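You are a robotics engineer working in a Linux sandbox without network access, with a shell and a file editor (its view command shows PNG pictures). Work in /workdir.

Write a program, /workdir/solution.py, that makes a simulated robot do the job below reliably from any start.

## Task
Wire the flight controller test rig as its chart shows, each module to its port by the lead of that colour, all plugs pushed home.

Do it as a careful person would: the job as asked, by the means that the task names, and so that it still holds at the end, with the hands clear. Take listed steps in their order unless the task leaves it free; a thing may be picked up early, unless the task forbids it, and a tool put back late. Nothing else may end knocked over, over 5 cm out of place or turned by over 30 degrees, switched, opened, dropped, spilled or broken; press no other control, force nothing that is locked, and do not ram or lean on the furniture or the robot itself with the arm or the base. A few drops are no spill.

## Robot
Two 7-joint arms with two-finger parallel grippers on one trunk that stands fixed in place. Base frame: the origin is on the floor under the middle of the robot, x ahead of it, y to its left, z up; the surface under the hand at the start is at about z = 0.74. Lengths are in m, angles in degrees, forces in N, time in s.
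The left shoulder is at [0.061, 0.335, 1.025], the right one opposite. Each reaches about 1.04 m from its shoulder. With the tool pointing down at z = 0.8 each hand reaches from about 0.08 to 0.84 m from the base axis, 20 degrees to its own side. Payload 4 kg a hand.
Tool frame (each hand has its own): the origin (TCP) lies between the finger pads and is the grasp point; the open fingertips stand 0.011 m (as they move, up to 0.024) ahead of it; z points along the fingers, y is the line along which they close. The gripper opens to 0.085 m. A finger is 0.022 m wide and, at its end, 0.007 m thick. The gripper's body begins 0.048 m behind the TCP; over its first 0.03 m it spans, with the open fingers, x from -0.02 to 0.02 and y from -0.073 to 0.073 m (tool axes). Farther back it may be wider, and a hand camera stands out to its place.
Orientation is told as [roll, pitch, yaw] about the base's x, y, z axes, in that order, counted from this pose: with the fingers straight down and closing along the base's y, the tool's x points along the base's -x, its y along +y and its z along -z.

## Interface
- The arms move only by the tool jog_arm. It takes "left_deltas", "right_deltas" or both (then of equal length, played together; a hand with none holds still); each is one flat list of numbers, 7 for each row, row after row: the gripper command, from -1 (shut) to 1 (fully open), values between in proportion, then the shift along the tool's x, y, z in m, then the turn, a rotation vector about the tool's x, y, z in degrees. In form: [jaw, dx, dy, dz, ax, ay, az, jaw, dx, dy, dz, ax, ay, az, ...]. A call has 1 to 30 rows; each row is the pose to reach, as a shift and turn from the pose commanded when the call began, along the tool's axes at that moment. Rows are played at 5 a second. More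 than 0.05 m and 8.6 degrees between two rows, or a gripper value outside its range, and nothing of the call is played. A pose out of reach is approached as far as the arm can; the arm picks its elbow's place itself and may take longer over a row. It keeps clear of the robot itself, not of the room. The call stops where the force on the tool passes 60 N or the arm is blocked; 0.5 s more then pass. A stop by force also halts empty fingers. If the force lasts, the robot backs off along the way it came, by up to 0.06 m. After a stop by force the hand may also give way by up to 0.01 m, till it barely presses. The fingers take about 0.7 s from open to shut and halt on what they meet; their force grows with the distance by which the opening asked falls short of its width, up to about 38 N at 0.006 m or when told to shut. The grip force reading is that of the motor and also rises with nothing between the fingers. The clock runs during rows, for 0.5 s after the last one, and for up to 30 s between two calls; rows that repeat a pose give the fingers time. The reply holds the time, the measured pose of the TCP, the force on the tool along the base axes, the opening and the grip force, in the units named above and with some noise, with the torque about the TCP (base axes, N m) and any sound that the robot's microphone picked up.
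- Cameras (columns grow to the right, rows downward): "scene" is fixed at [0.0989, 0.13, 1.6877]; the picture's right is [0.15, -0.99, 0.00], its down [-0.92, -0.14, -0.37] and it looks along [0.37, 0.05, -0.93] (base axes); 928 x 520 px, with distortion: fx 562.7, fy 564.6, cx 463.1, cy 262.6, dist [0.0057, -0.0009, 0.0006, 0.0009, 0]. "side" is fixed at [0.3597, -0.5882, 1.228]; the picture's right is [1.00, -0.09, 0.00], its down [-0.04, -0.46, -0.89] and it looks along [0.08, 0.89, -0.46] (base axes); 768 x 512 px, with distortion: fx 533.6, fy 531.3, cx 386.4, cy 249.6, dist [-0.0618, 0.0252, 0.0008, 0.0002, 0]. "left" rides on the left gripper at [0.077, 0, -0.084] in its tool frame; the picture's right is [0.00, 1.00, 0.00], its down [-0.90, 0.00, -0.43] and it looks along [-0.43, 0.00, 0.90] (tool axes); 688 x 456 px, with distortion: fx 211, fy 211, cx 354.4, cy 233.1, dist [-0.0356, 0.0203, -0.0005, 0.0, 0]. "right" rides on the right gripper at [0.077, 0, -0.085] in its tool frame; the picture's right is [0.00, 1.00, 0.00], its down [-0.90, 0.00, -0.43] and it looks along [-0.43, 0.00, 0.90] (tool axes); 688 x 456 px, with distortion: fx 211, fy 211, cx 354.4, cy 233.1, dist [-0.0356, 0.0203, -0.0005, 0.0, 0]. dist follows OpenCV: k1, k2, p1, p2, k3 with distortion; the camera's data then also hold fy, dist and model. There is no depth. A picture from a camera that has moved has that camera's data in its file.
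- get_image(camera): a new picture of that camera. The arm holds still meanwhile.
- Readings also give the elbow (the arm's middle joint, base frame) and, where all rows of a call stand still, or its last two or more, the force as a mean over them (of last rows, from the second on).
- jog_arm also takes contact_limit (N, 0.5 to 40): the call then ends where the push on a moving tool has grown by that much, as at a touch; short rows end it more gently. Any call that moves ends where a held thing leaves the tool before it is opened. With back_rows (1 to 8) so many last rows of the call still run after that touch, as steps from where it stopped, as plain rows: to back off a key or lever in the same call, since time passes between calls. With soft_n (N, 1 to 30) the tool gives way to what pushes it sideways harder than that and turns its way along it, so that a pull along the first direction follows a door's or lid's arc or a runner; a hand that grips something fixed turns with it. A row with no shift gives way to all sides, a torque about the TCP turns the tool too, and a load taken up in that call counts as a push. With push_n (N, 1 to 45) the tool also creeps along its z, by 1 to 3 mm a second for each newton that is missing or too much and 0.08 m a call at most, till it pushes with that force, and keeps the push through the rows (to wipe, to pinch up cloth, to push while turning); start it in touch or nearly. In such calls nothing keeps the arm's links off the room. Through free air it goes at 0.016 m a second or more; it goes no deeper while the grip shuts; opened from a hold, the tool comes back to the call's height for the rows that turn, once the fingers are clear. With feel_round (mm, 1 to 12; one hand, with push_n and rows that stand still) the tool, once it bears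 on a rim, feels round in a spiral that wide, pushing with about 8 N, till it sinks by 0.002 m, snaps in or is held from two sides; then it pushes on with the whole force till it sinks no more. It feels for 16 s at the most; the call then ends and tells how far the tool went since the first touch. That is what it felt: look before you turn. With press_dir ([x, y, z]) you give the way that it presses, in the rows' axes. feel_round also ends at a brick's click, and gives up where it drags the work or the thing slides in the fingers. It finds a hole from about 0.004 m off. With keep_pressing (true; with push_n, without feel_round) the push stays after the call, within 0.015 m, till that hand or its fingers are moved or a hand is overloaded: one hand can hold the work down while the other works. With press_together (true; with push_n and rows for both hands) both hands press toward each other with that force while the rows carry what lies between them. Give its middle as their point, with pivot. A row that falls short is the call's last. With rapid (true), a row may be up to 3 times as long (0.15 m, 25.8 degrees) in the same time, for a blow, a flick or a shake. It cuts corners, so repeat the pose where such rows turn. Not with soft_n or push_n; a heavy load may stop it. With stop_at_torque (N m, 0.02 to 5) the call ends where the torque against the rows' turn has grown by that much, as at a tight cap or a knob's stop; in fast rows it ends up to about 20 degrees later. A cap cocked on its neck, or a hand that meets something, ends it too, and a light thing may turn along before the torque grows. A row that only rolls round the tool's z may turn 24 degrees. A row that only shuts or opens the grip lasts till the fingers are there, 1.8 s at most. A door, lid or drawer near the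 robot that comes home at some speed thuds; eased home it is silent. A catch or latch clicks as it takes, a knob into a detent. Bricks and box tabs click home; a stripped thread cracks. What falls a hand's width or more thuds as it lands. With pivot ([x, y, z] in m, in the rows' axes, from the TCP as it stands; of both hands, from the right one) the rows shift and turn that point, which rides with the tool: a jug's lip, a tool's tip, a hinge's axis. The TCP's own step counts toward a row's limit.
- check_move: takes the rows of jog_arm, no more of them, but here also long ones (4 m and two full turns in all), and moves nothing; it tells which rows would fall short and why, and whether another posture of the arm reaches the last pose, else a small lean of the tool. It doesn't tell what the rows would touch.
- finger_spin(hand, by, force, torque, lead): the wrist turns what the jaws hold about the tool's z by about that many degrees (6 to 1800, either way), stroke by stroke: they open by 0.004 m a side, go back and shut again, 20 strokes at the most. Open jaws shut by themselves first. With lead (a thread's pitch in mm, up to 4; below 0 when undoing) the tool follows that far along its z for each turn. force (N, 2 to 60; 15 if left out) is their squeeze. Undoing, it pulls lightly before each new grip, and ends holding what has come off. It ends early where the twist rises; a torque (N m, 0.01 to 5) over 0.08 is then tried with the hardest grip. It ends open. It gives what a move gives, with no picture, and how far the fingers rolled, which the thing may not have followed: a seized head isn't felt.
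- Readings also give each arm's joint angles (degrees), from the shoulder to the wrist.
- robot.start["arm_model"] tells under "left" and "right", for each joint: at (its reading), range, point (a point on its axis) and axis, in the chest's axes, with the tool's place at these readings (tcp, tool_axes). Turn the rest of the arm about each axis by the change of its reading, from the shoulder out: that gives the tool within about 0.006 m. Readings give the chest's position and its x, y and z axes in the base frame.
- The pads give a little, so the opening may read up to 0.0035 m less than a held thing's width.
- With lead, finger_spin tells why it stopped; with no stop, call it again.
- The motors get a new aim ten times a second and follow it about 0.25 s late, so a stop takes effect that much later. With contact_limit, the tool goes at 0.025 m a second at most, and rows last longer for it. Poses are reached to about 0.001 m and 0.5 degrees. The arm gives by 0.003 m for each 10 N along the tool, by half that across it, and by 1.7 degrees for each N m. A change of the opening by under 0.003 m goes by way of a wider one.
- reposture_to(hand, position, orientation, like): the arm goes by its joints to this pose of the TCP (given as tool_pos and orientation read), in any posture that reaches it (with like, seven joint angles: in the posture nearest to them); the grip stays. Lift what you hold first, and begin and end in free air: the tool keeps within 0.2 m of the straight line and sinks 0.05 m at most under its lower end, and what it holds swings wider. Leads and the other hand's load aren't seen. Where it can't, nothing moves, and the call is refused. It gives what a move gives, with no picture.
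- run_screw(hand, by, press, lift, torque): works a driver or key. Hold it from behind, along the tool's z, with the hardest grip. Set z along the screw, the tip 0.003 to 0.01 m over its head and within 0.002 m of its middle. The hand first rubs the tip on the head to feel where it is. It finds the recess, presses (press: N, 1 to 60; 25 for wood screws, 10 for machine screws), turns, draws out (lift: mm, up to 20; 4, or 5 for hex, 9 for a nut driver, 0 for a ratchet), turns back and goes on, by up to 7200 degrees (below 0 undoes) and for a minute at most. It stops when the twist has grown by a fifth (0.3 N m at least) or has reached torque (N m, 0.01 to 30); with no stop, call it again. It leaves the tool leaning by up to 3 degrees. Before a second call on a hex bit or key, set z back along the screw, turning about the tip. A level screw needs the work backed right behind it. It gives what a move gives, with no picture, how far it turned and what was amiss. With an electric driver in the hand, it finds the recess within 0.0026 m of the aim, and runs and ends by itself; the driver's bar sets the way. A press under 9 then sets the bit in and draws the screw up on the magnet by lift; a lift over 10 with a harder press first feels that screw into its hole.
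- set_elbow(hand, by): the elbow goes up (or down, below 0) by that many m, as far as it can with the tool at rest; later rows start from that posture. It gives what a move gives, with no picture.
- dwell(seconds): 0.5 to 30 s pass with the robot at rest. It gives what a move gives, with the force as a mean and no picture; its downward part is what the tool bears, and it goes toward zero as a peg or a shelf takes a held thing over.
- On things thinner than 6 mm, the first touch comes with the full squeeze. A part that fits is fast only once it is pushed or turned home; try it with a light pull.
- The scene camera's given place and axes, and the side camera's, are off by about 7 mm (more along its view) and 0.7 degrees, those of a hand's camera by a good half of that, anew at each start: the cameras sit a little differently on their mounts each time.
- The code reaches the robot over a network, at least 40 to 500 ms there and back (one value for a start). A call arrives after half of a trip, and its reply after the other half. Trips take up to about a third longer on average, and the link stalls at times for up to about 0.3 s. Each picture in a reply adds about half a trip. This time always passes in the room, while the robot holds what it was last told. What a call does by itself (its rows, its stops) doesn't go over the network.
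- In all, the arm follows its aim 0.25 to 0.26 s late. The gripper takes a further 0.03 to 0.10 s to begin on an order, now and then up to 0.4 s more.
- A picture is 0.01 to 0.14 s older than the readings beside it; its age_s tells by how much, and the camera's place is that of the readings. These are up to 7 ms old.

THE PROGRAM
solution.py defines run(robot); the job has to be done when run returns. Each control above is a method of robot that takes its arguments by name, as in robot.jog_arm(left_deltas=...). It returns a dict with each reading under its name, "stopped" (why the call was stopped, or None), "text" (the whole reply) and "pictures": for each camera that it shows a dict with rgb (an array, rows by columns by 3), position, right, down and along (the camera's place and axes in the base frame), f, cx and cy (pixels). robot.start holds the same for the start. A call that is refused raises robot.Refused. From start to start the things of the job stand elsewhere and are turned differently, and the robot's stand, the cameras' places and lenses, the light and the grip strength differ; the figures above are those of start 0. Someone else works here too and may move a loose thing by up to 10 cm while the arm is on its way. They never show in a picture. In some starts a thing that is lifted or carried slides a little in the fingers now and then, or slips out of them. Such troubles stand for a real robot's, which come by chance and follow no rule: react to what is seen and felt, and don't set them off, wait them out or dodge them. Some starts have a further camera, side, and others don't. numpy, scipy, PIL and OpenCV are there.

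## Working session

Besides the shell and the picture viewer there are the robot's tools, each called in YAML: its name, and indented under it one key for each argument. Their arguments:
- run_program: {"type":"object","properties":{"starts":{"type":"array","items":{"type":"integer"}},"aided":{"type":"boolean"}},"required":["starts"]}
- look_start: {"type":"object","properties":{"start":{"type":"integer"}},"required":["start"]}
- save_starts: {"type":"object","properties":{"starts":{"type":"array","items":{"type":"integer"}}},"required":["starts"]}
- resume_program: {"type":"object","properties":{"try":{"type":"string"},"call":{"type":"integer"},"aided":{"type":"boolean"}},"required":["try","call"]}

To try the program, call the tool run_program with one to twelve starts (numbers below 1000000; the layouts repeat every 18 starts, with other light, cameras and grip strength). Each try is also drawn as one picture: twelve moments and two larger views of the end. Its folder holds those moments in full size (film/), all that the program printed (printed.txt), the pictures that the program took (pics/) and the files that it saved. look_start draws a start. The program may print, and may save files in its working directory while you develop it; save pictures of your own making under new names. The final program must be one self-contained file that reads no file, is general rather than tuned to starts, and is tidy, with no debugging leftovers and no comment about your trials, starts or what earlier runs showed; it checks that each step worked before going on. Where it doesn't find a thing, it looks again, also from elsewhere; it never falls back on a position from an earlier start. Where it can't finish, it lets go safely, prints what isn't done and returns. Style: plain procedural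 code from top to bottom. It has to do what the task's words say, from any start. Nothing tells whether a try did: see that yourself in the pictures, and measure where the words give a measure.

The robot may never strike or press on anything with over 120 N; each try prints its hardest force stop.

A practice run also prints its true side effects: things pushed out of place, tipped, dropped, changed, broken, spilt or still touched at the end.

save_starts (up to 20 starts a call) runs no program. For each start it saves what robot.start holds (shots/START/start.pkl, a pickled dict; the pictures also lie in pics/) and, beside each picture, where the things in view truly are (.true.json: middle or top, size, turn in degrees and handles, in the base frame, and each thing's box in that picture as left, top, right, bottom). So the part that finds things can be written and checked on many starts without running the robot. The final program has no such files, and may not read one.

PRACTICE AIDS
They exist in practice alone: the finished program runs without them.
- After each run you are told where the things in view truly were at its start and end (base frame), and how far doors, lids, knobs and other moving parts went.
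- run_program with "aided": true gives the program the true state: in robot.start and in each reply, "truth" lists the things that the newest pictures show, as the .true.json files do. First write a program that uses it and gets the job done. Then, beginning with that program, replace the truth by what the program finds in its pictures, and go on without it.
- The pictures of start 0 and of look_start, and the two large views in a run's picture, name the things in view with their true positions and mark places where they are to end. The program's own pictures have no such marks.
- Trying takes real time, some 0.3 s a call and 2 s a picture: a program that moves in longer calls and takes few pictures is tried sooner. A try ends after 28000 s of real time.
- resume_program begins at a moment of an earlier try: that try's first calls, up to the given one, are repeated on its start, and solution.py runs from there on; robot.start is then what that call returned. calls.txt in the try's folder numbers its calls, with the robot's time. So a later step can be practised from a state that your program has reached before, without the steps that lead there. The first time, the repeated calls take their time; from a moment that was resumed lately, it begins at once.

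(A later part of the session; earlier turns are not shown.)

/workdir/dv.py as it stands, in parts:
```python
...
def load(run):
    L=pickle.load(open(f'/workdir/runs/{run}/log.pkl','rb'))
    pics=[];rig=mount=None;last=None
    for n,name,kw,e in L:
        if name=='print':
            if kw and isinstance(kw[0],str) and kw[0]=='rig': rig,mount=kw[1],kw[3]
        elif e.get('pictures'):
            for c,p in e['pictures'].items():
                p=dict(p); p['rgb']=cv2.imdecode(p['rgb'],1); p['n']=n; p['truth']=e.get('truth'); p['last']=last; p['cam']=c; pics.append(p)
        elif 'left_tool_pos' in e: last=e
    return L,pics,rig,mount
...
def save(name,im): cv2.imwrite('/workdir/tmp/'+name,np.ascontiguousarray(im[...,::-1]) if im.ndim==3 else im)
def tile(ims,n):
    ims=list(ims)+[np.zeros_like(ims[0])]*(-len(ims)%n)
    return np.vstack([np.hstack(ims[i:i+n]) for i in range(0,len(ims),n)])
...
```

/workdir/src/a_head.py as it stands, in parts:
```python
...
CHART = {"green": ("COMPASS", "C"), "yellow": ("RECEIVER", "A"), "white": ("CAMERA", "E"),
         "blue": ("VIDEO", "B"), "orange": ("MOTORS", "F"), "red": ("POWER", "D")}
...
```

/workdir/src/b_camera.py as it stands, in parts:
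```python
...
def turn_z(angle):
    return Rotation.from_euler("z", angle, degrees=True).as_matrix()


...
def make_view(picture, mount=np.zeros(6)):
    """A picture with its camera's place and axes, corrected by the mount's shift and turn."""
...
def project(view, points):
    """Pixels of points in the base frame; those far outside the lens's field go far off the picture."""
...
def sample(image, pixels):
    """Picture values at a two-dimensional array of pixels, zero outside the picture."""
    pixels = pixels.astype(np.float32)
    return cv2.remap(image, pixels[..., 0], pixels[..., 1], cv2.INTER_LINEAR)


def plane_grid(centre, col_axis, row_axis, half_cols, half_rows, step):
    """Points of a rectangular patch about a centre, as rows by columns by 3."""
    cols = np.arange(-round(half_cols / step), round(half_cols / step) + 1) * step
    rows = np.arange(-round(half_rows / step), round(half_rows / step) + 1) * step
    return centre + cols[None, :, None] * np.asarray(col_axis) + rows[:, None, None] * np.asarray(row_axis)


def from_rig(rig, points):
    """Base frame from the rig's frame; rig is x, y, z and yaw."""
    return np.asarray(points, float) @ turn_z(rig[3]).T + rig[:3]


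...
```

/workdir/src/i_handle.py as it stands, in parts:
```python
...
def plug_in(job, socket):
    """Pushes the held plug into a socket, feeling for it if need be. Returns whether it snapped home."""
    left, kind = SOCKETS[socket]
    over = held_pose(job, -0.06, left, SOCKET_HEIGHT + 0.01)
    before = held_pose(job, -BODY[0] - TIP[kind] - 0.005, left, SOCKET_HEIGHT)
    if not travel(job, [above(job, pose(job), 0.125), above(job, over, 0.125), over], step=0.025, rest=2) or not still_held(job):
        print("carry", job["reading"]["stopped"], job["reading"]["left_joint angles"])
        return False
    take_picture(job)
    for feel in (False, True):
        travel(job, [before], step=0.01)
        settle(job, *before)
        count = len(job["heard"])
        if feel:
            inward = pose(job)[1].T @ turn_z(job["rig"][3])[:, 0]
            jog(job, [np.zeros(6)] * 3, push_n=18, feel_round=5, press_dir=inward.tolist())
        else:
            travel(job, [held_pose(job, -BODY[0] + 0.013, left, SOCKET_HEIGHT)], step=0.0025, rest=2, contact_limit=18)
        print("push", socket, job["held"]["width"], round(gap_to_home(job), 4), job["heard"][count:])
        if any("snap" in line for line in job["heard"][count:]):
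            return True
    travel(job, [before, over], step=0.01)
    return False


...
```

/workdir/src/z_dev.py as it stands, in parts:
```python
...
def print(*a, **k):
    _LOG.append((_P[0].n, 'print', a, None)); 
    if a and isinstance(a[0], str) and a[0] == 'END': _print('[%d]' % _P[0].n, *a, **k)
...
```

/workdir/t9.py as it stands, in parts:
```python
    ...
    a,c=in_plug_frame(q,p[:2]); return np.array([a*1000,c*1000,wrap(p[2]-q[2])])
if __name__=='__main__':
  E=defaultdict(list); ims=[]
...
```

```bash
cd /workdir; cat > lg.py <<'E'
from dv import *
def f(p): return '(%d,%d,%d)'%(round(-p[0]*1000),round(p[1]*1000),round(p[2])) if len(p)>2 else '(%d,%d)'%(round(-p[0]*1000),round(p[1]*1000))
def lines(run):
    L=pickle.load(open(f'/workdir/runs/{run}/log.pkl','rb')); out=[]
    for n,name,a,e in L:
        if name!='print':
            if 'refused' in e: out[-1]+=' REFUSED '+e['refused'][:80]; continue
            h=[l for l in e.get('text','').splitlines() if l.startswith('heard') and 'snap' not in l]
            if h and out: out[-1]+=f' !!{n}:{h[0][7:]}'
            if e.get('stopped') and out and 'changed' not in e['stopped'] and 'feel_round' not in a: out[-1]+=f" !!{n}:{e['stopped'][15:70]}"
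            if any('out of reach' in k for k in e) and out: out[-1]+=f" !!{n}:REACH{e['left_joint angles']}"
            continue
        k=a[0]
        if k=='state':
            miss=[c[0]+str(len(a[3][c])) for c in CHART if len(a[3][c])!=len(set(CHART[c])-a[1])]
            out.append(f'{n} '+('MISSING '+','.join(miss)+' ' if miss else ''))
        elif k=='move':
            m=a[1]; out[-1]+=('none' if m is None else f"{m['colour'][0].upper()}{f(m['plug'])}>{m['socket'] or f(m['spot'])} v{m['value']:.0f}")
        elif k=='hover': out[-1]+=f" m{a[2]:.2f}"+(' nogrip' if not a[3] else '' if a[3][:4]==[0,-0.004,7,0] and a[3][4]<1 else ' g'+str(a[3]).replace(' ',''))
        elif k=='push': out[-1]+=f" w{a[2]*1000:.1f} gap{a[3]*1000:.1f}"+('' if a[4] else ' NOSNAP')
        elif k!='rig': 
            if not out: out.append('')
            out[-1]+=' '+' '.join(str(x) for x in a)[:110]
    return out
if __name__=='__main__':
  for r in sys.argv[1:]:
    print('##',r); print('\n'.join(lines(r)))
E
cat > show.py <<'E'
from dv import *
# usage: show.py run ov [from to] | show.py run pic|crop n n n
run=sys.argv[1]; L,pics,rig,mount=load(run)
def lab(im,t):
    im=np.ascontiguousarray(im); cv2.putText(im,str(t),(5,im.shape[0]-8),0,0.55,(255,255,0),2); return im
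if sys.argv[2]=='ov':
    a,b=(int(sys.argv[3]),int(sys.argv[4])) if len(sys.argv)>4 else (0,9999)
    st={n:kw for n,name,kw,e in L if name=='print' and kw[0]=='state'}; mv={n:kw[1] for n,name,kw,e in L if name=='print' and kw[0]=='move'}
    ps=[p for p in pics if p['n'] in st and a<=p['n']<=b]
    step=0.0018 if len(ps)>9 else 0.0014
    ims=[]
    px=lambda q:(int(round((0.34-q[1])/step)),int(round((0.03-q[0])/step)))
    for p in ps:
        g=plane_grid(from_rig(rig,[-0.135,-0.025,0.0065]),[0,-1,0],[-1,0,0],0.365,0.165,step); v=make_view(p,mount)
        im=np.ascontiguousarray(sample(v['rgb'],project(v,g)))
        for c,pl in st[p['n']][3].items():
            for q in pl: cv2.line(im,px(q),px(q[:2]+0.018*turn_z(q[2])[:2,0]),(0,0,0),1)
        m=mv.get(p['n'])
        if m:
            for q in m['after']: cv2.circle(im,px(q),4,(255,0,255),1)
        ims.append(lab(im,p['n']))
    save('m.png',tile(ims,4 if len(ps)>9 else 3))
else:
    ns=[int(a) for a in sys.argv[3:]]
    crop=np.s_[100:380,200:510] if sys.argv[2]=='crop' else np.s_[:,:]
    ims=[lab(p['rgb'][crop],p['n']) for p in pics if p['n'] in ns]
    save('m.png',tile(ims,min(len(ims),5 if sys.argv[2]=='crop' else 2)))
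E
python3 lg.py 012_start{0,1,2,3,5,8,10,14}; python3 show.py 012_start3 ov
```

```text
## 012_start0
21 Y(121,-134,18)>(235,-230,-54) v13 m0.03 g[0,-0.004,7,0,3.03]
31 Y(148,-98,-1)>(235,-50,22) v7 m0.02 g[0,-0.004,7,0,3.03]
42 R(36,-126,-6)>D v3 m0.02 g[0,-0.007,7,0,1.415] w14.4 gap-0.2
58 R(37,-164,-27)>POWER v1 m0.02 g[0,-0.004,14,0,0.24] w13.9 gap0.2
74 O(131,170,-9)>(85,210,-22) v22 m0.02
84 O(133,132,-38)>MOTORS v19 m0.03 w14.0 gap1.4
98 O(153,91,90)>(85,-10,46) v11 m0.13 g[0,0.004,7,0,1.03]
109 O(84,-12,50)>F v1 m0.03 g[0,-0.007,7,0,0.726] w13.8 gap0.6
125 W(73,263,25)>(215,150,-64) v11 m0.06 g[0,-0.004,0,8,0.58]
136 G(127,40,-4)>C v3 m0.01 w13.9 gap1.4
151 G(96,94,43)>COMPASS v1 m0.02 w13.9 gap0.7
167 W(215,150,-65)>(125,-50,-49) v15 m0.05 g[0,-0.004,0,0,0.18]
178 W(107,255,61)>CAMERA v3 m0.04 w13.9 gap0.1
194 W(123,-45,-66)>E v1 m0.04 w13.9 gap0.0
210 Y(232,-47,23)>RECEIVER v7 m0.02 w14.1 gap0.6
226 Y(208,-19,-99)>A v1 m0.02 w14.3 gap0.6
242 B(131,-220,30)>(85,10,33) v11 m0.01
252 B(100,-246,-49)>VIDEO v2 m0.02 w14.3 gap0.8
265 B(90,12,45)>B v1 m0.02 w14.0 gap1.1
281  END 12 [] 0
## 012_start1
21 B(48,-232,19)>(125,-330,-43) v5 m0.02
32 B(63,-191,5)>(155,-280,39) v2 m0.01 g[0,-0.007,7,0,0.776]
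43 Y(102,-151,-9)>(235,-300,-68) v5 m0.02 g[0,-0.014,7,0,2.135]
53 Y(96,-112,4)>(195,-250,-28) v3 m0.02 g[0,-0.014,7,0,1.53]
64 R(42,-65,5)>POWER v4 m0.02 w14.1 gap0.7
80 R(45,-40,47)>D v1 m0.02 g[0,-0.004,21,0,0.45] w13.9 gap-0.2
96 O(49,189,15)>(165,-170,-59) v17 m0.05
107 O(122,101,41)>F v3 m0.03 w14.0 gap0.3
122 O(162,-173,-73)>MOTORS v1 m0.02 w14.1 gap0.5
136 G(91,58,-6)>COMPASS v4 m0.01 w14.2 gap0.8
152 MISSING w0 G(91,28,-61)>C v1 m0.01 w14.1 gap0.9
168 MISSING w0 Y(194,-250,-29)>RECEIVER v10 m0.02 w14.1 gap0.8
184 MISSING w0 Y(193,-34,-94)>A v1 m0.02 w14.0 gap1.2
200 MISSING w0 B(156,-278,39)>(85,10,38) v12 m0.02
211 MISSING w0 B(117,-298,-72)>VIDEO v3 m0.02 g[0,-0.004,7,0,2.183] w14.2 gap1.3
226 MISSING w0 B(90,3,46)>B v1 m0.02 w13.8 gap0.9
242 MISSING w0 none
244 MISSING w0 none
246 MISSING w0  END 10 [] 0
## 012_start2
21 B(53,-189,-5)>(85,-350,-36) v11 m0.01 g[0,-0.007,7,0,1.518]
32 B(45,-147,1)>(135,-300,55) v3 m0.01 g[0,-0.007,7,0,0.43]
43 MISSING b1 Y(174,-244,-15)>(205,-330,-45) v6 m0.06 g[0,0.013,7,0,1.926]
54 Y(142,-122,21)>(205,-250,10) v4 m0.03
65 R(87,-74,13)>POWER v3 m0.02 w14.0 gap0.5
81 R(101,-44,62)>D v1 m0.02 w14.1 gap0.3
97 O(127,124,3)>(85,-160,-37) v14 m0.03 g[0,-0.007,7,0,0.844]
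107 O(125,139,71)>F v3 m0.03 w14.2 gap0.3
120 O(84,-161,-29)>MOTORS v1 m0.02 w14.1 gap0.7
135 W(52,267,9)>(235,140,-80) v13 m0.04 g[0,-0.004,7,8,0.43]
146 G(102,55,27)>COMPASS v3 m0.02 w13.9 gap0.9
161 G(78,33,-58)>C v1 m0.01 w13.9 gap0.3
177 W(234,139,-85)>E v13 m0.06 w14.0 gap0.7
191 W(99,220,68)>CAMERA v4 m0.06 g[0,-0.004,7,0,3.03] w14.0 gap-3.8
207 Y(202,-247,-1)>(105,240,35) v29 m0.02
217 Y(173,-114,-94)>A v6 m0.06 g[0,-0.004,7,0,3.03] w13.9 gap1.2
231 Y(118,217,38)>RECEIVER v1 m0.04 w14.1 gap0.8
246 B(130,-261,-48)>(115,40,38) v16 m0.03 g[0,0.013,7,0,4.41]
257 B(153,-258,-74)>VIDEO v3 m0.01 w14.0 gap1.2
273 B(111,36,86)>B v1 m0.01 w14.0 gap5.8 NOSNAP w14.0 gap1.3
294  END 12 [] 0
## 012_start3
21 Y(115,-117,22)>(215,10,61) v11 m0.02 g[0,-0.004,7,0,3.03]
32 Y(98,-152,8)>(235,-40,-32) v6 m0.03 g[0,-0.004,0,0,0.18]
43 R(50,-62,10)>D v3 m0.02 w13.9 gap0.5
59 R(40,-99,-10)>POWER v1 m0.02 g[0,-0.007,7,0,1.645] w14.3 gap0.6
72 O(110,110,6)>(75,-160,-38) v14 m0.04
83 O(113,143,59)>F v3 m0.02 w14.0 gap-0.6
99 MISSING g1 O(81,-151,-38)>MOTORS v1 m0.03 w14.2 gap-0.2
115 MISSING y0 G(114,-24,62)>COMPASS v5 m0.21 g[0,0.004,7,0,1.03]
125 MISSING y0 G(96,1,31)>COMPASS v20 m0.02 g[0,-0.004,7,0,2.92] w14.1 gap1.7
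141 MISSING y0 G(76,17,62)>C v1 m0.20 g[0,0.004,7,0,1.03] !!148:pop
152 MISSING y0 G(88,111,-71)>C v1 m0.03 w14.0 gap0.4
168 MISSING y0 W(170,200,15)>E v4 m0.03 w13.8 gap0.6
183 MISSING y0 W(164,185,91)>CAMERA v1 m0.04 w14.1 gap0.3
197 MISSING y0 B(197,-190,18)>B v8 m0.01 w14.1 gap0.9
212 MISSING y0 B(163,-188,-91)>VIDEO v1 m0.01 w14.1 gap0.2
228 MISSING y0 none
230 MISSING y0 none
232 MISSING y0  END 10 ['heard: pop'] 0
## 012_start5
21 Y(62,-138,-15)>(235,0,76) v8 m0.03 g[0,-0.014,7,0,1.862]
32 Y(72,-188,-38)>(235,-40,-27) v6 m0.02
43 R(75,-69,7)>POWER v5 m0.02 g[0,-0.007,7,0,0.539] w14.0 gap0.7
59 R(79,-49,37)>D v1 m0.03 w14.0 gap1.1
75 O(133,49,-9)>MOTORS v26 m0.04 g[0,-0.004,7,0,3.03] w14.2 gap0.4
91 O(123,88,69)>F v1 m0.03 w14.0 gap-0.4
107 W(74,264,24)>(235,-30,-68) v6 m0.08
118 G(55,59,-10)>COMPASS v4 m0.01 g[0,-0.007,7,0,2.355] w14.3 gap0.7
131 G(60,32,-53)>C v1 m0.02 g[0,-0.004,14,0,0.24] w14.1 gap0.5
147 Y(198,-57,61)>(215,-130,-50) v6 m0.07 !!154:23 (left hand): the held thing left the tool; the comma
157 Y(132,20,75)>(225,-80,-18) v7 m0.02
168 MISSING y1 W(118,261,46)>CAMERA v3 m0.03 w13.8 gap0.3
184 MISSING y1 W(228,-25,-99)>E v1 m0.05 w13.9 gap-0.3
200 MISSING y1 B(150,-213,-3)>B v6 m0.01 g[0,-0.004,7,0,3.03] w14.0 gap0.6
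215 MISSING y1 B(148,-213,-82)>VIDEO v1 m0.01 w14.0 gap-0.0
229 MISSING y1 none
231 MISSING y1 none
233 MISSING y1  END 10 [] 0
## 012_start8
21 B(77,-257,-24)>(125,-330,-45) v4 m0.01
32 B(60,-220,-17)>(155,-280,39) v2 m0.01
42 Y(106,-130,-26)>(235,0,59) v6 m0.02
53 Y(128,-169,-10)>(235,-50,-7) v4 m0.02 g[0,-0.004,7,0,1.563]
63 R(44,30,2)>POWER v8 m0.03 w14.1 gap0.9
75 G(133,-72,-48)>(145,10,-29) v4 m0.02 g[0,0.004,7,0,1.03]
85 R(91,22,77)>D v1 m0.02 w14.3 gap0.8
101 O(86,125,4)>MOTORS v18 m0.04 g[0,-0.007,7,0,0.554] w14.0 gap0.8
117 O(140,60,81)>F v8 m0.05 g[0,0.004,7,0,1.03]
127 O(173,-31,80)>F v1 m0.02 w14.2 gap0.8
142 G(130,30,-34)>COMPASS v25 m0.01 g[0,-0.004,7,0,12.246] w13.9 gap1.2
157 G(135,19,-78)>C v1 m0.02 w14.0 gap1.3
173 W(106,250,-1)>(125,-50,-48) v13 m0.04
183 W(108,257,62)>CAMERA v3 m0.05 w14.1 gap0.8
195 W(124,-45,-66)>E v1 m0.05 w14.1 gap0.6
210 Y(238,-1,-1)>RECEIVER v6 m0.02 w13.8 gap0.0
225 Y(209,-26,-102)>A v1 m0.03 w13.9 gap0.8
239 B(155,-279,39)>(85,10,38) v12 m0.02
249 B(119,-298,-74)>VIDEO v3 m0.02 g[0,-0.004,7,0,3.03] w14.1 gap1.2
264 B(91,11,53)>B v1 m0.02 g[0,-0.007,7,0,1.691] w14.0 gap1.6
280  END 12 [] 0
## 012_start10
21 B(90,-235,35)>(145,-310,-29) v3 m0.01
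32 B(117,-198,9)>(175,-260,40) v2 m0.01
43 Y(105,-146,-5)>(235,-270,-63) v6 m0.03
54 Y(113,-106,-2)>(235,-220,7) v4 m0.02 g[0,-0.014,7,0,1.53]
65 R(152,-66,4)>POWER v3 m0.02 g[0,-0.004,7,0,1.173] w14.4 gap0.2
80 R(128,-33,72)>D v1 m0.02 w14.3 gap0.6
94 O(134,125,-1)>(85,-140,-37) v15 m0.04 g[0,-0.004,0,0,3.18]
105 MISSING g1 O(121,149,68)>F v5 m0.02 w14.0 gap0.5
120 MISSING g0 O(53,-161,-29)>MOTORS v1 m0.02 w14.1 gap0.3
136 MISSING g1 W(80,234,-5)>E v7 m0.04 w14.1 gap0.2
152 MISSING g0 W(88,193,70)>CAMERA v1 m0.05 w14.2 gap0.1
167 MISSING g0 Y(235,-221,5)>(85,230,28) v15 m0.02
177 MISSING g0 Y(212,-57,-92)>A v3 m0.02 w13.8 gap0.8
193 MISSING g1 Y(87,223,41)>RECEIVER v1 m0.03 w14.2 gap0.3
209 MISSING g0 B(174,-259,40)>(85,60,36) v12 m0.02
220 MISSING g0 B(139,-215,-63)>VIDEO v3 m0.01 w14.1 gap1.0
236 MISSING g0 B(84,58,43)>B v1 m0.02 w14.0 gap1.0
251 MISSING g0 none
253 MISSING g0 none
255 MISSING g0  END 10 [] 0
## 012_start14
21 Y(61,-158,-7)>(235,-240,-84) v11 m0.03 g[0,-0.007,7,0,1.382]
32 Y(57,-115,-12)>(235,-190,8) v7 m0.02 g[0,-0.014,7,0,1.53]
42 R(41,-76,-9)>POWER v5 m0.02 w13.9 gap1.0
58 R(36,-52,40)>D v2 m0.03 g[0,-0.007,21,0,1.303] w13.9 gap0.7
73 O(101,111,32)>(85,-160,-37) v12 m0.05 g[0,0.004,7,0,1.304]
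83 O(82,-157,-52)>MOTORS v5 m0.03 w14.2 gap0.4
99 O(148,50,82)>F v1 m0.03 w14.2 gap0.0
114 W(105,211,15)>(195,-50,-59) v5 m0.07 g[0,-0.004,0,0,0.18] !!121:2 (left hand): the arm was blocked; the commanded pose  fell short stopped in row 2 (left hand): the arm was blocked; the commanded pose is now the measured one [-48.
125 W(104,205,14)>(195,-50,-59) v5 m0.06 g[0,-0.004,0,0,0.18] !!132:3 (left hand): the arm was blocked (upper arm on someth fell short stopped in row 3 (left hand): the arm was blocked (upper arm on something outside); the commanded p
136 W(108,205,16)>(195,-50,-59) v5 m0.05 g[0,-0.004,0,0,0.18] !!143:2 (left hand): the arm was blocked (upper arm on someth fell short stopped in row 2 (left hand): the arm was blocked (upper arm on something outside); the commanded p
147 W(105,204,15)>(195,-50,-59) v5 m0.13 g[0,-0.004,0,0,0.18] !!152:2 (left hand): the arm was blocked (upper arm on someth
158 G(65,18,51)>COMPASS v11 m0.01 g[0,-0.007,7,0,0.587] !!165:14 (left hand): the arm was blocked (upper arm on somet carry stopped in row 14 (left hand): the arm was blocked (upper arm on something outside); the commanded pose 
170 G(45,-68,9)>C v7 m0.01 g[0,-0.007,21,0,4.367] w13.9 gap0.6
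184 G(74,64,0)>COMPASS v1 m0.02 g[0,-0.007,7,0,0.733] w13.8 gap0.2
200 W(115,240,47)>CAMERA v3 m0.03 w14.0 gap0.4
216 W(190,-45,-90)>E v1 m0.04 g[0,-0.004,0,0,0.18] w13.9 gap0.4
231 Y(234,-189,4)>RECEIVER v7 m0.02 w14.2 gap0.5
247 Y(200,-31,-100)>A v2 m0.02 g[0,-0.004,-6,0,0.36] w13.9 gap0.8
263 B(170,-227,40)>B v6 m0.02 w14.3 gap1.1
277 B(131,-192,-81)>VIDEO v1 m0.01 w13.9 gap0.7
289  END 12 [] 0
```

View /workdir/tmp/m.png

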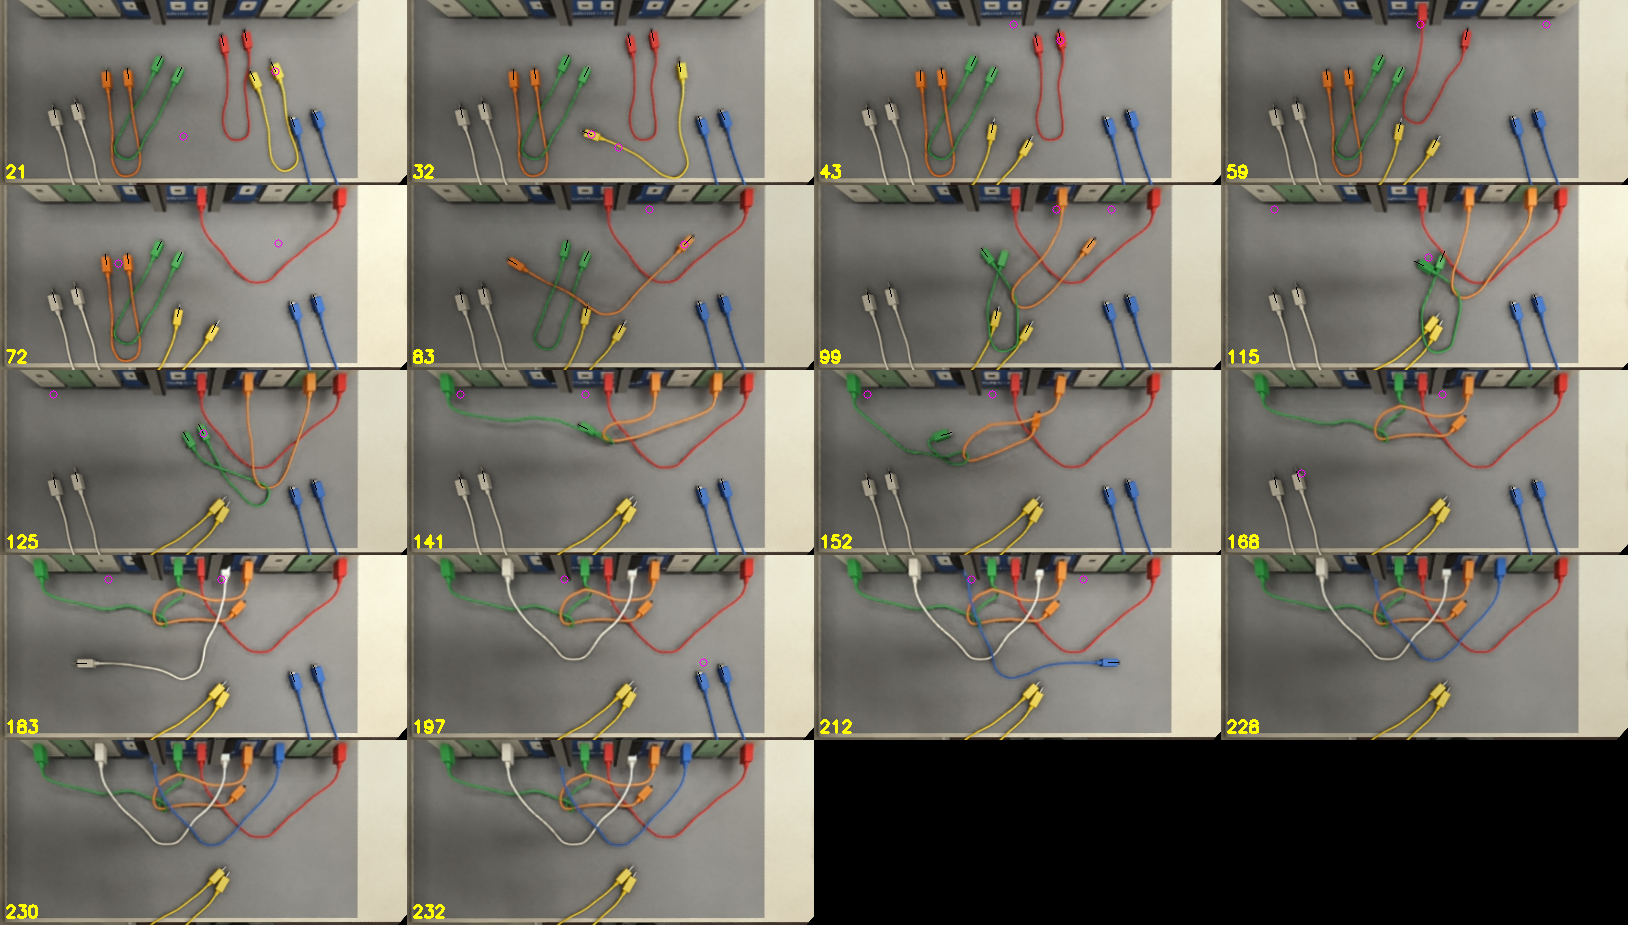

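```bash
cd /workdir; python3 show.py 012_start1 ov 90 170; cp tmp/m.png tmp/a.png; python3 show.py 012_start5 ov 70 190; cp tmp/m.png tmp/b.png; python3 show.py 012_start10 ov 20 160; cp tmp/m.png tmp/c.png; python3 show.py 012_start14 ov 20 205; cp tmp/m.png tmp/d.png
```

```text
(no output)
```

View /workdir/tmp/a.png

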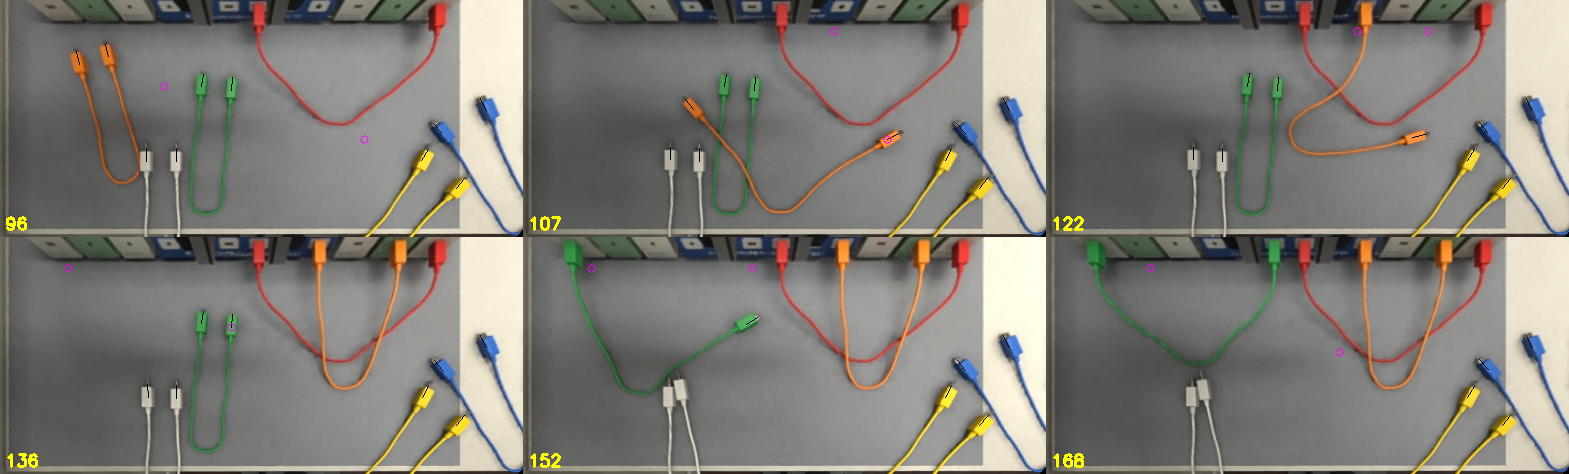

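View /workdir/tmp/b.png

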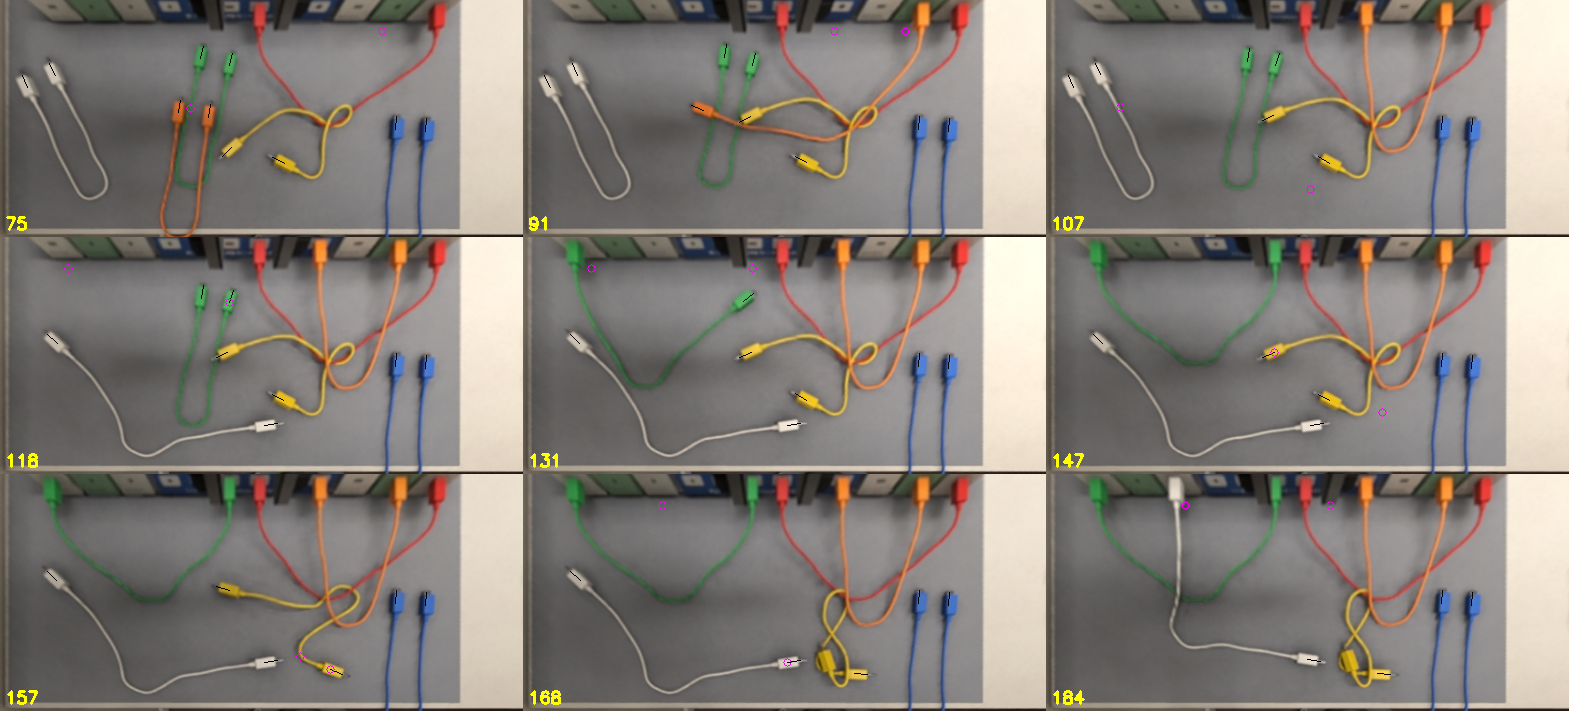

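View /workdir/tmp/c.png

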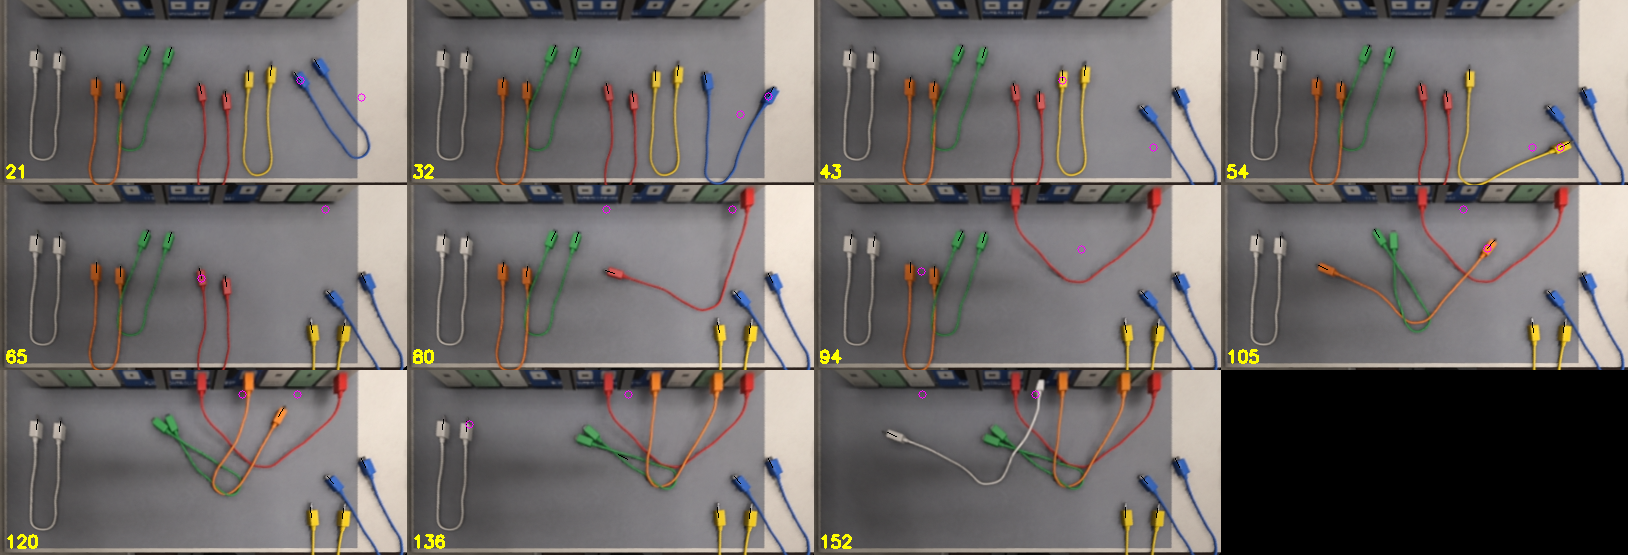

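View /workdir/tmp/d.png

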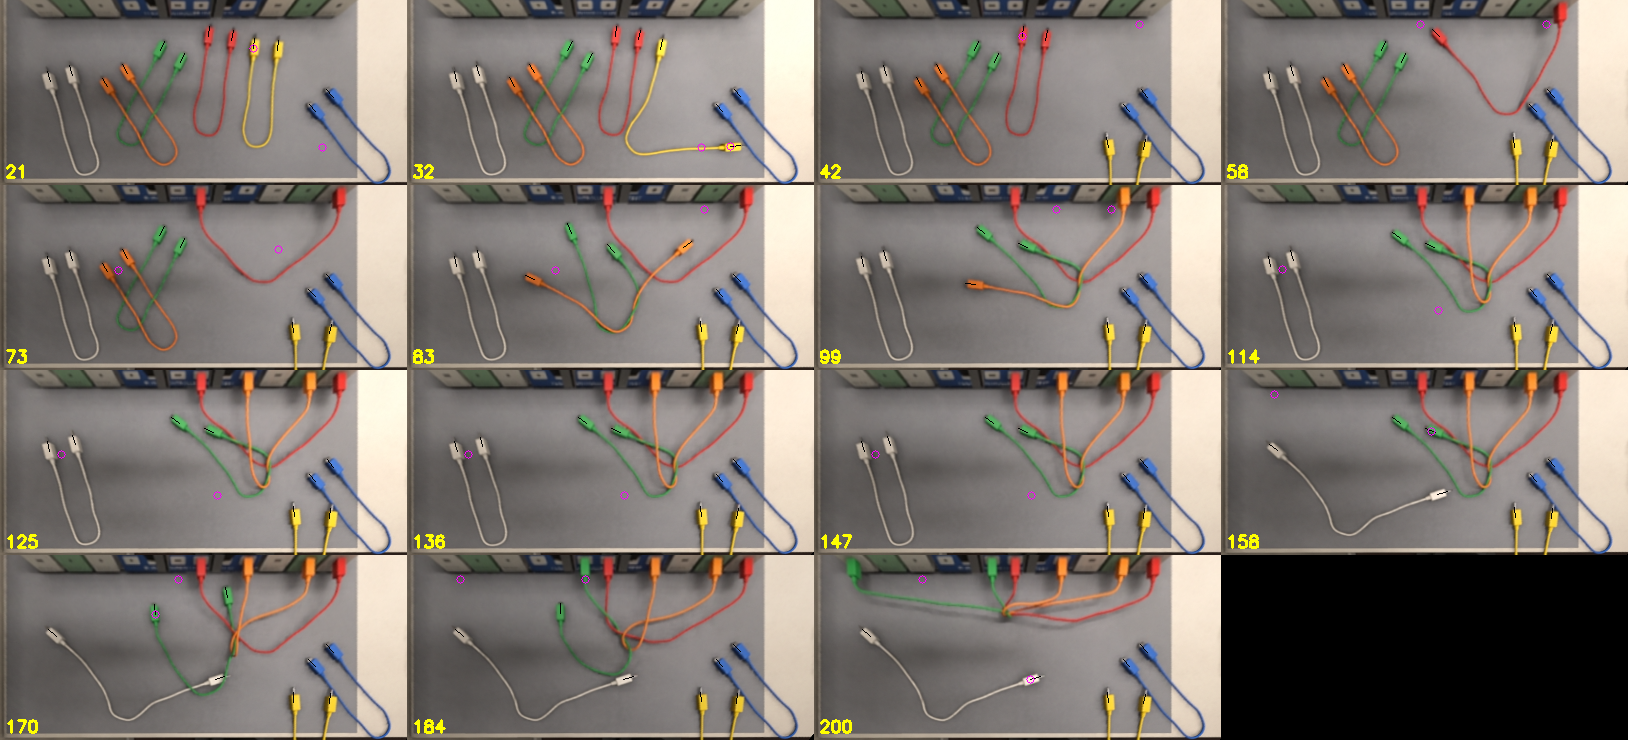

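```bash
cd /workdir; cat > t16.py <<'E'
from dv import *
ims=[]
def crop(run,n,c,half=0.07):
    L,pics,rig,mount=load(run); p=[p for p in pics if p['n']>=n and p['cam']=='left'][0]; v=make_view(p,mount)
    g=plane_grid(from_rig(rig,[c[0],c[1],0.004]),[0,-1,0],[-1,0,0],half,half*1.2,0.0004)
    px=project(v,g).astype(np.float32)
    im=cv2.remap(v['rgb'],px[...,0],px[...,1],cv2.INTER_CUBIC); im=np.clip(im*(125/np.median(im)),0,255).astype(np.uint8)
    cv2.putText(im,f'{run[4:]} {p["n"]}',(5,15),0,0.5,(255,255,255),1); return im
for a in [('012_start3',73,(-0.21,0.12)),('012_start14',74,(-0.19,0.09)),('012_start10',95,(-0.19,0.11)),('012_start5',22,(-0.2,-0.11)),('012_start5',76,(-0.2,0.08)),('012_start0',22,(-0.18,-0.13)),('012_start2',22,(-0.18,-0.14)),('012_start2',55,(-0.22,-0.11)),('012_start8',64,(-0.17,0.05)),('008_start4',21,(-0.17,0.02))]:
    ims.append(crop(*a))
save('m.png',tile(ims,5))
E
python3 t16.py; python3 - <<'E'
import sys; sys.path.insert(0,'/workdir')
from dv import *
for r in ['012_start14','012_start10','012_start3','012_start5']:
    L,pics,rig,mount=load(r); print(r,rig[1]+0.34)
    print([(p['n'],int(p['last']['left_joint angles'][0]),int(p['last']['left_joint angles'][2]),round(p['last']['left_elbow'][1],2)) for p in pics if p['position'][2]>1.05])
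E
```

```text
012_start14 0.5955
[(7, 82, 89, 0.14), (21, -30, -49, 0.37), (32, -43, -68, 0.41), (42, -37, -58, 0.38), (58, -37, -58, 0.38), (73, -26, -45, 0.36), (83, -31, -51, 0.37), (99, -30, -48, 0.36), (114, -43, -68, 0.41), (125, -45, -70, 0.41), (136, -45, -70, 0.41), (147, -46, -71, 0.41), (158, -48, -77, 0.44), (170, -46, -74, 0.43), (184, 83, 81, 0.24), (200, 81, 77, 0.25), (216, 68, 60, 0.29), (231, 81, 78, 0.25), (247, 77, 71, 0.27), (263, 85, 91, 0.18), (277, 79, 109, 0.05), (289, 81, 107, 0.07)]
012_start10 0.49540000000000006
[(7, 81, 88, 0.14), (21, 91, 98, 0.07), (32, 89, 80, 0.16), (43, 73, 53, 0.24), (54, 75, 54, 0.24), (65, 75, 54, 0.24), (80, 73, 51, 0.24), (94, 65, 42, 0.25), (105, 67, 44, 0.26), (120, 67, 44, 0.26), (136, 70, 48, 0.25), (152, 75, 55, 0.24), (167, 67, 45, 0.25), (177, 67, 45, 0.26), (193, 79, 61, 0.23), (209, 73, 51, 0.24), (220, 70, 48, 0.25), (236, 75, 54, 0.24), (251, 70, 48, 0.25), (253, 70, 48, 0.25), (255, 70, 48, 0.25)]
012_start3 0.5957
[(7, 81, 88, 0.14), (21, 70, 85, 0.14), (32, 71, 83, 0.15), (43, 70, 85, 0.14), (59, 71, 86, 0.14), (72, 71, 83, 0.15), (83, 70, 81, 0.16), (99, 68, 78, 0.17), (115, 68, 77, 0.18), (125, 69, 78, 0.17), (141, 68, 75, 0.18), (152, 70, 85, 0.14), (168, 70, 84, 0.14), (183, 68, 78, 0.18), (197, 67, 73, 0.19), (212, 65, 69, 0.2), (228, 67, 73, 0.2), (230, 66, 72, 0.19), (232, 65, 72, 0.19)]
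012_start5 0.5951
[(7, 81, 88, 0.13), (21, 62, 85, 0.1), (32, 60, 80, 0.12), (43, 62, 86, 0.1), (59, 62, 84, 0.11), (75, 62, 86, 0.1), (91, 62, 83, 0.11), (107, 62, 85, 0.1), (118, 62, 85, 0.1), (131, 62, 85, 0.11), (147, 61, 81, 0.12), (157, 61, 84, 0.11), (168, 62, 88, 0.09), (184, 61, 85, 0.1), (200, 62, 84, 0.11), (215, 61, 84, 0.11), (229, 61, 82, 0.12), (231, 61, 81, 0.12), (233, 61, 81, 0.12)]
```

View /workdir/tmp/m.png

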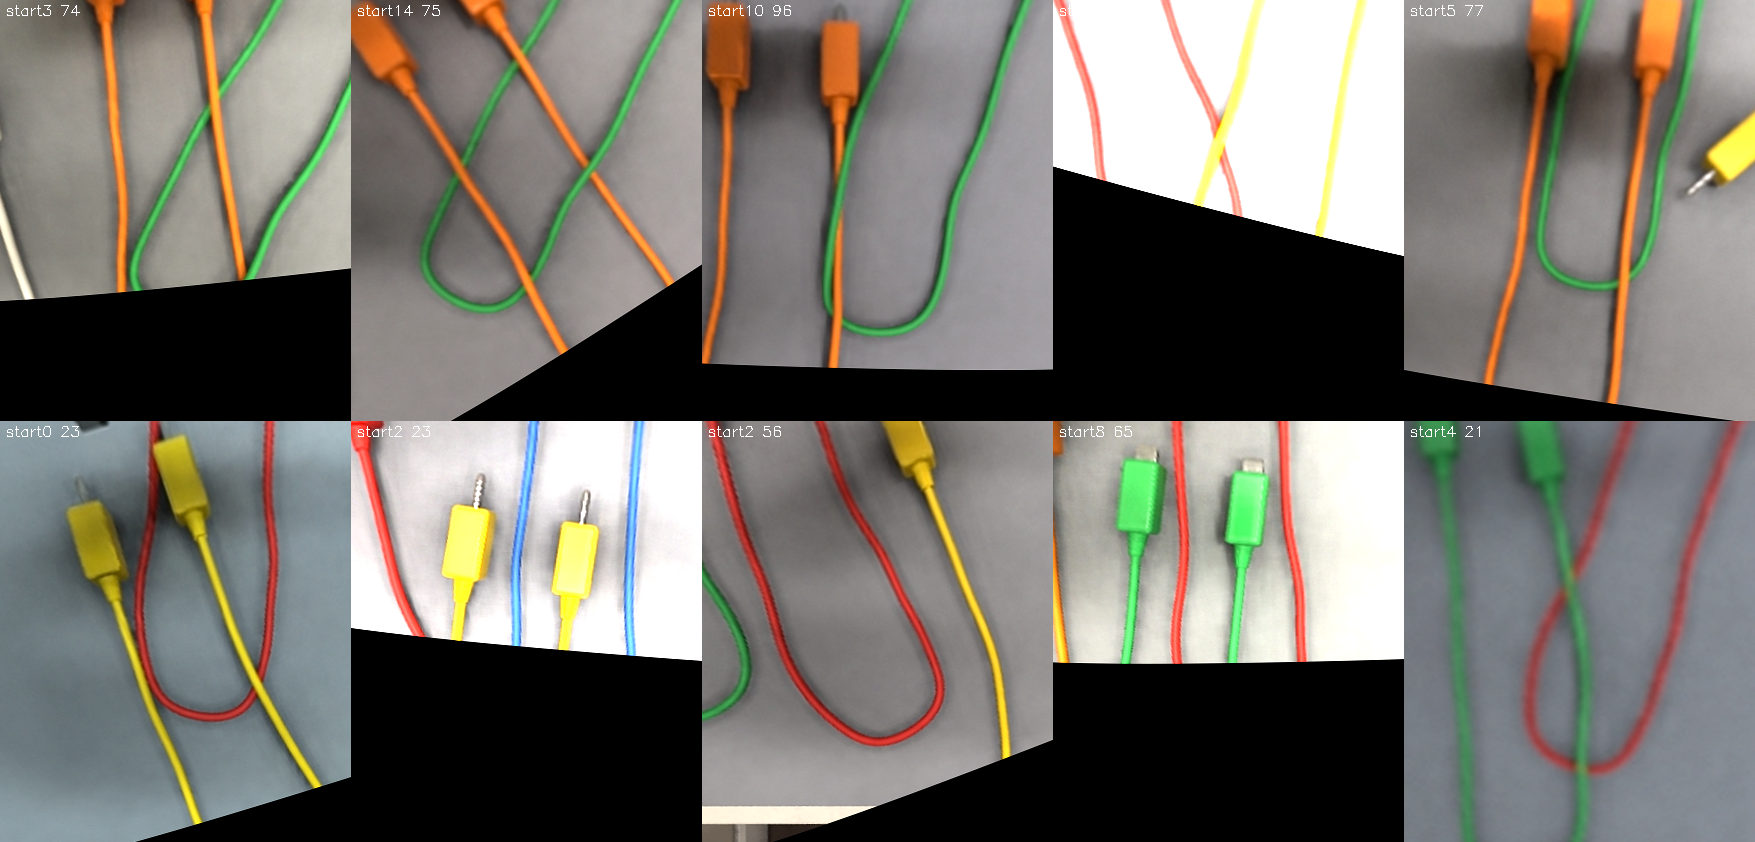

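```bash
cd /workdir; python3 - <<'E'
import sys; sys.path.insert(0,'/workdir')
from dv import *
L,pics,rig,mount=load('012_start14')
for n,name,kw,e in L:
    if name in('jog_arm','reposture_to') and (n<34 or 113<n<124 or 168<n<186): print(n,np.round(e['left_tool_pos'],2),np.round(e['left_orientation']),np.round(e['left_joint angles']).astype(int),np.round(e['left_elbow'],2))
d=pickle.load(open('shots/0/start.pkl','rb')); print(d['arm_model']['left']['range'])
E
```

```text
1 [0.41 0.48 1.12] [0. 0. 0.] [  -6    8   21   84   -3   88 -153] [0.12 0.34 1.44]
2 [0.34 0.13 1.16] [   5.   -2. -104.] [  33    0   -2   85    0   90 -111] [0.07 0.33 1.45]
3 [0.68 0.15 1.34] [  31.   70. -142.] [ 75  12  56  84  45  30 -70] [0.09 0.24 1.44]
4 [ 0.62 -0.01  1.27] [-61.  -7.  48.] [ 82  19  78  85 116 -44 -28] [0.09 0.19 1.42]
5 [0.4  0.2  1.02] [-1.  0.  0.] [ 82  27  89 103 152 -78  13] [0.1  0.14 1.4 ]
6 [0.4  0.2  1.02] [0. 0. 0.] [ 82  27  89 103 152 -78  13] [0.1  0.14 1.4 ]
8 [0.4  0.25 0.83] [  0. -20.  -0.] [ 55  25  48 142  92 -14  73] [0.17 0.18 1.4 ]
10 [0.44 0.42 0.81] [ 0. -5. 25.] [ 29  42  61 122 123 -44  43] [0.31 0.2  1.33]
12 [0.44 0.33 0.81] [ -0. -15. -30.] [ 20  31  38 130 111 -31 105] [0.27 0.26 1.38]
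14 [0.44 0.19 0.81] [  0. -25.  35.] [ 43  32   8 125  55  24  58] [0.23 0.18 1.38]
16 [0.44 0.06 0.81] [ -0. -15.   0.] [ 29  36 -18 114  48  28  96] [0.28 0.22 1.37]
18 [0.44 0.09 0.81] [  0.  -5. -30.] [  7  41 -39 108  42  40 140] [0.33 0.3  1.34]
20 [0.36 0.25 0.98] [ 0.  0. -0.] [-30  10 -50 112   8  62 157] [0.11 0.37 1.44]
22 [0.43 0.1  0.83] [ 0. -7. -6.] [ 10  36 -35 112  40  38 116] [0.3  0.29 1.37]
24 [0.43 0.1  0.8 ] [-0. -7. -6.] [ 12  38 -32 113  43  34 113] [0.31 0.28 1.36]
25 [0.43 0.1  0.77] [-0. -7. -6.] [ 15  42 -27 115  48  29 108] [0.33 0.26 1.34]
26 [0.43 0.1  0.77] [ 0. -7. -6.] [ 16  42 -28 114  47  30 108] [0.33 0.26 1.34]
27 [0.43 0.1  0.77] [ 0. -7. -6.] [ 16  42 -28 114  47  30 108] [0.33 0.26 1.34]
28 [0.26 0.03 0.8 ] [  0.  -7. -84.] [ 16  42 -53 126  62  34 150] [0.33 0.26 1.34]
29 [0.26 0.02 0.77] [  0.  -7. -84.] [ 20  45 -48 126  68  31 144] [0.34 0.24 1.33]
30 [0.26 0.02 0.77] [  0.  -7. -84.] [ 20  45 -48 126  68  31 144] [0.34 0.24 1.33]
31 [0.36 0.26 0.99] [-0.  0. -0.] [-44  14 -68 112  15  64 150] [0.12 0.41 1.43]
33 [0.43 0.14 0.83] [  0.  -7. -12.] [ -2  38 -44 115  48  39 118] [0.32 0.35 1.36]
115 [0.39 0.47 0.82] [ 0.  0. 15.] [-54  35 -44 120  39  40 149] [0.19 0.53 1.37]
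117 [0.39 0.46 0.8 ] [-0. -0. 15.] [-52  37 -42 122  42  36 147] [0.21 0.53 1.37]
118 [0.39 0.47 0.77] [ 0. -0. 15.] [-47  40 -35 123  48  31 141] [0.24 0.54 1.35]
119 [0.39 0.46 0.77] [ 0. -0. 15.] [-47  41 -35 123  48  31 140] [0.24 0.53 1.35]
120 [0.39 0.46 0.77] [ 0. -0. 15.] [-47  41 -35 123  48  31 141] [0.24 0.53 1.35]
121 [0.39 0.46 0.78] [-0.  0. 14.] [-48  40 -38 122  46  33 142] [0.23 0.53 1.35]
122 [0.39 0.46 0.77] [-0. -0. 15.] [-48  40 -36 123  47  31 141] [0.24 0.53 1.35]
123 [0.39 0.46 0.77] [-0. -0. 15.] [-47  41 -36 123  48  31 140] [0.24 0.53 1.35]
169 [0.36 0.26 0.99] [0. 0. 0.] [-46  18 -74 112  19  65 145] [0.13 0.43 1.43]
171 [0.44 0.18 0.82] [  0. -21.   9.] [ 21  28 -14 129  71  22  72] [0.24 0.27 1.4 ]
173 [0.44 0.18 0.81] [ -0. -21.  10.] [ 24  30 -10 130  80  19  63] [0.26 0.25 1.39]
174 [0.44 0.18 0.77] [ -0. -21.  10.] [ 25  36  -9 132 101  19  40] [0.29 0.23 1.37]
175 [0.44 0.19 0.77] [ -0. -21.  10.] [ 25  36  -8 131 101  19  40] [0.29 0.23 1.37]
176 [0.42 0.27 0.81] [  0. -21.   0.] [ -2  27 -19 140 114  15  54] [0.25 0.34 1.4 ]
178 [0.46 0.28 0.8 ] [ -0. -21.   0.] [ -1  30 -15 134 111  12  59] [0.27 0.34 1.39]
179 [0.46 0.27 0.8 ] [ -0. -21.   0.] [ -1  30 -16 134 112  13  58] [0.28 0.34 1.39]
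180 [0.46 0.27 0.8 ] [ -0. -21.   0.] [ -1  30 -16 134 112  13  58] [0.28 0.34 1.39]
181 [0.47 0.27 0.8 ] [ -0. -20.  -0.] [  3  30 -10 132 106   9  65] [0.27 0.32 1.39]
182 [0.47 0.27 0.8 ] [ -0. -21.  -0.] [  1  31 -12 132 108  10  63] [0.27 0.33 1.39]
183 [0.36 0.25 0.98] [ 0. -0.  0.] [ 84  12  82 115 167 -63   4] [0.08 0.24 1.44]
185 [0.42 0.32 0.83] [ 0. -7. -0.] [ 38  30  50 129 132 -33  47] [0.23 0.2  1.38]
[[-175.0, 175.0], [-126.0, 126.0], [-175.0, 175.0], [2.0, 145.0], [-175.0, 175.0], [-117.0, 117.0], [-175.0, 175.0]]
```

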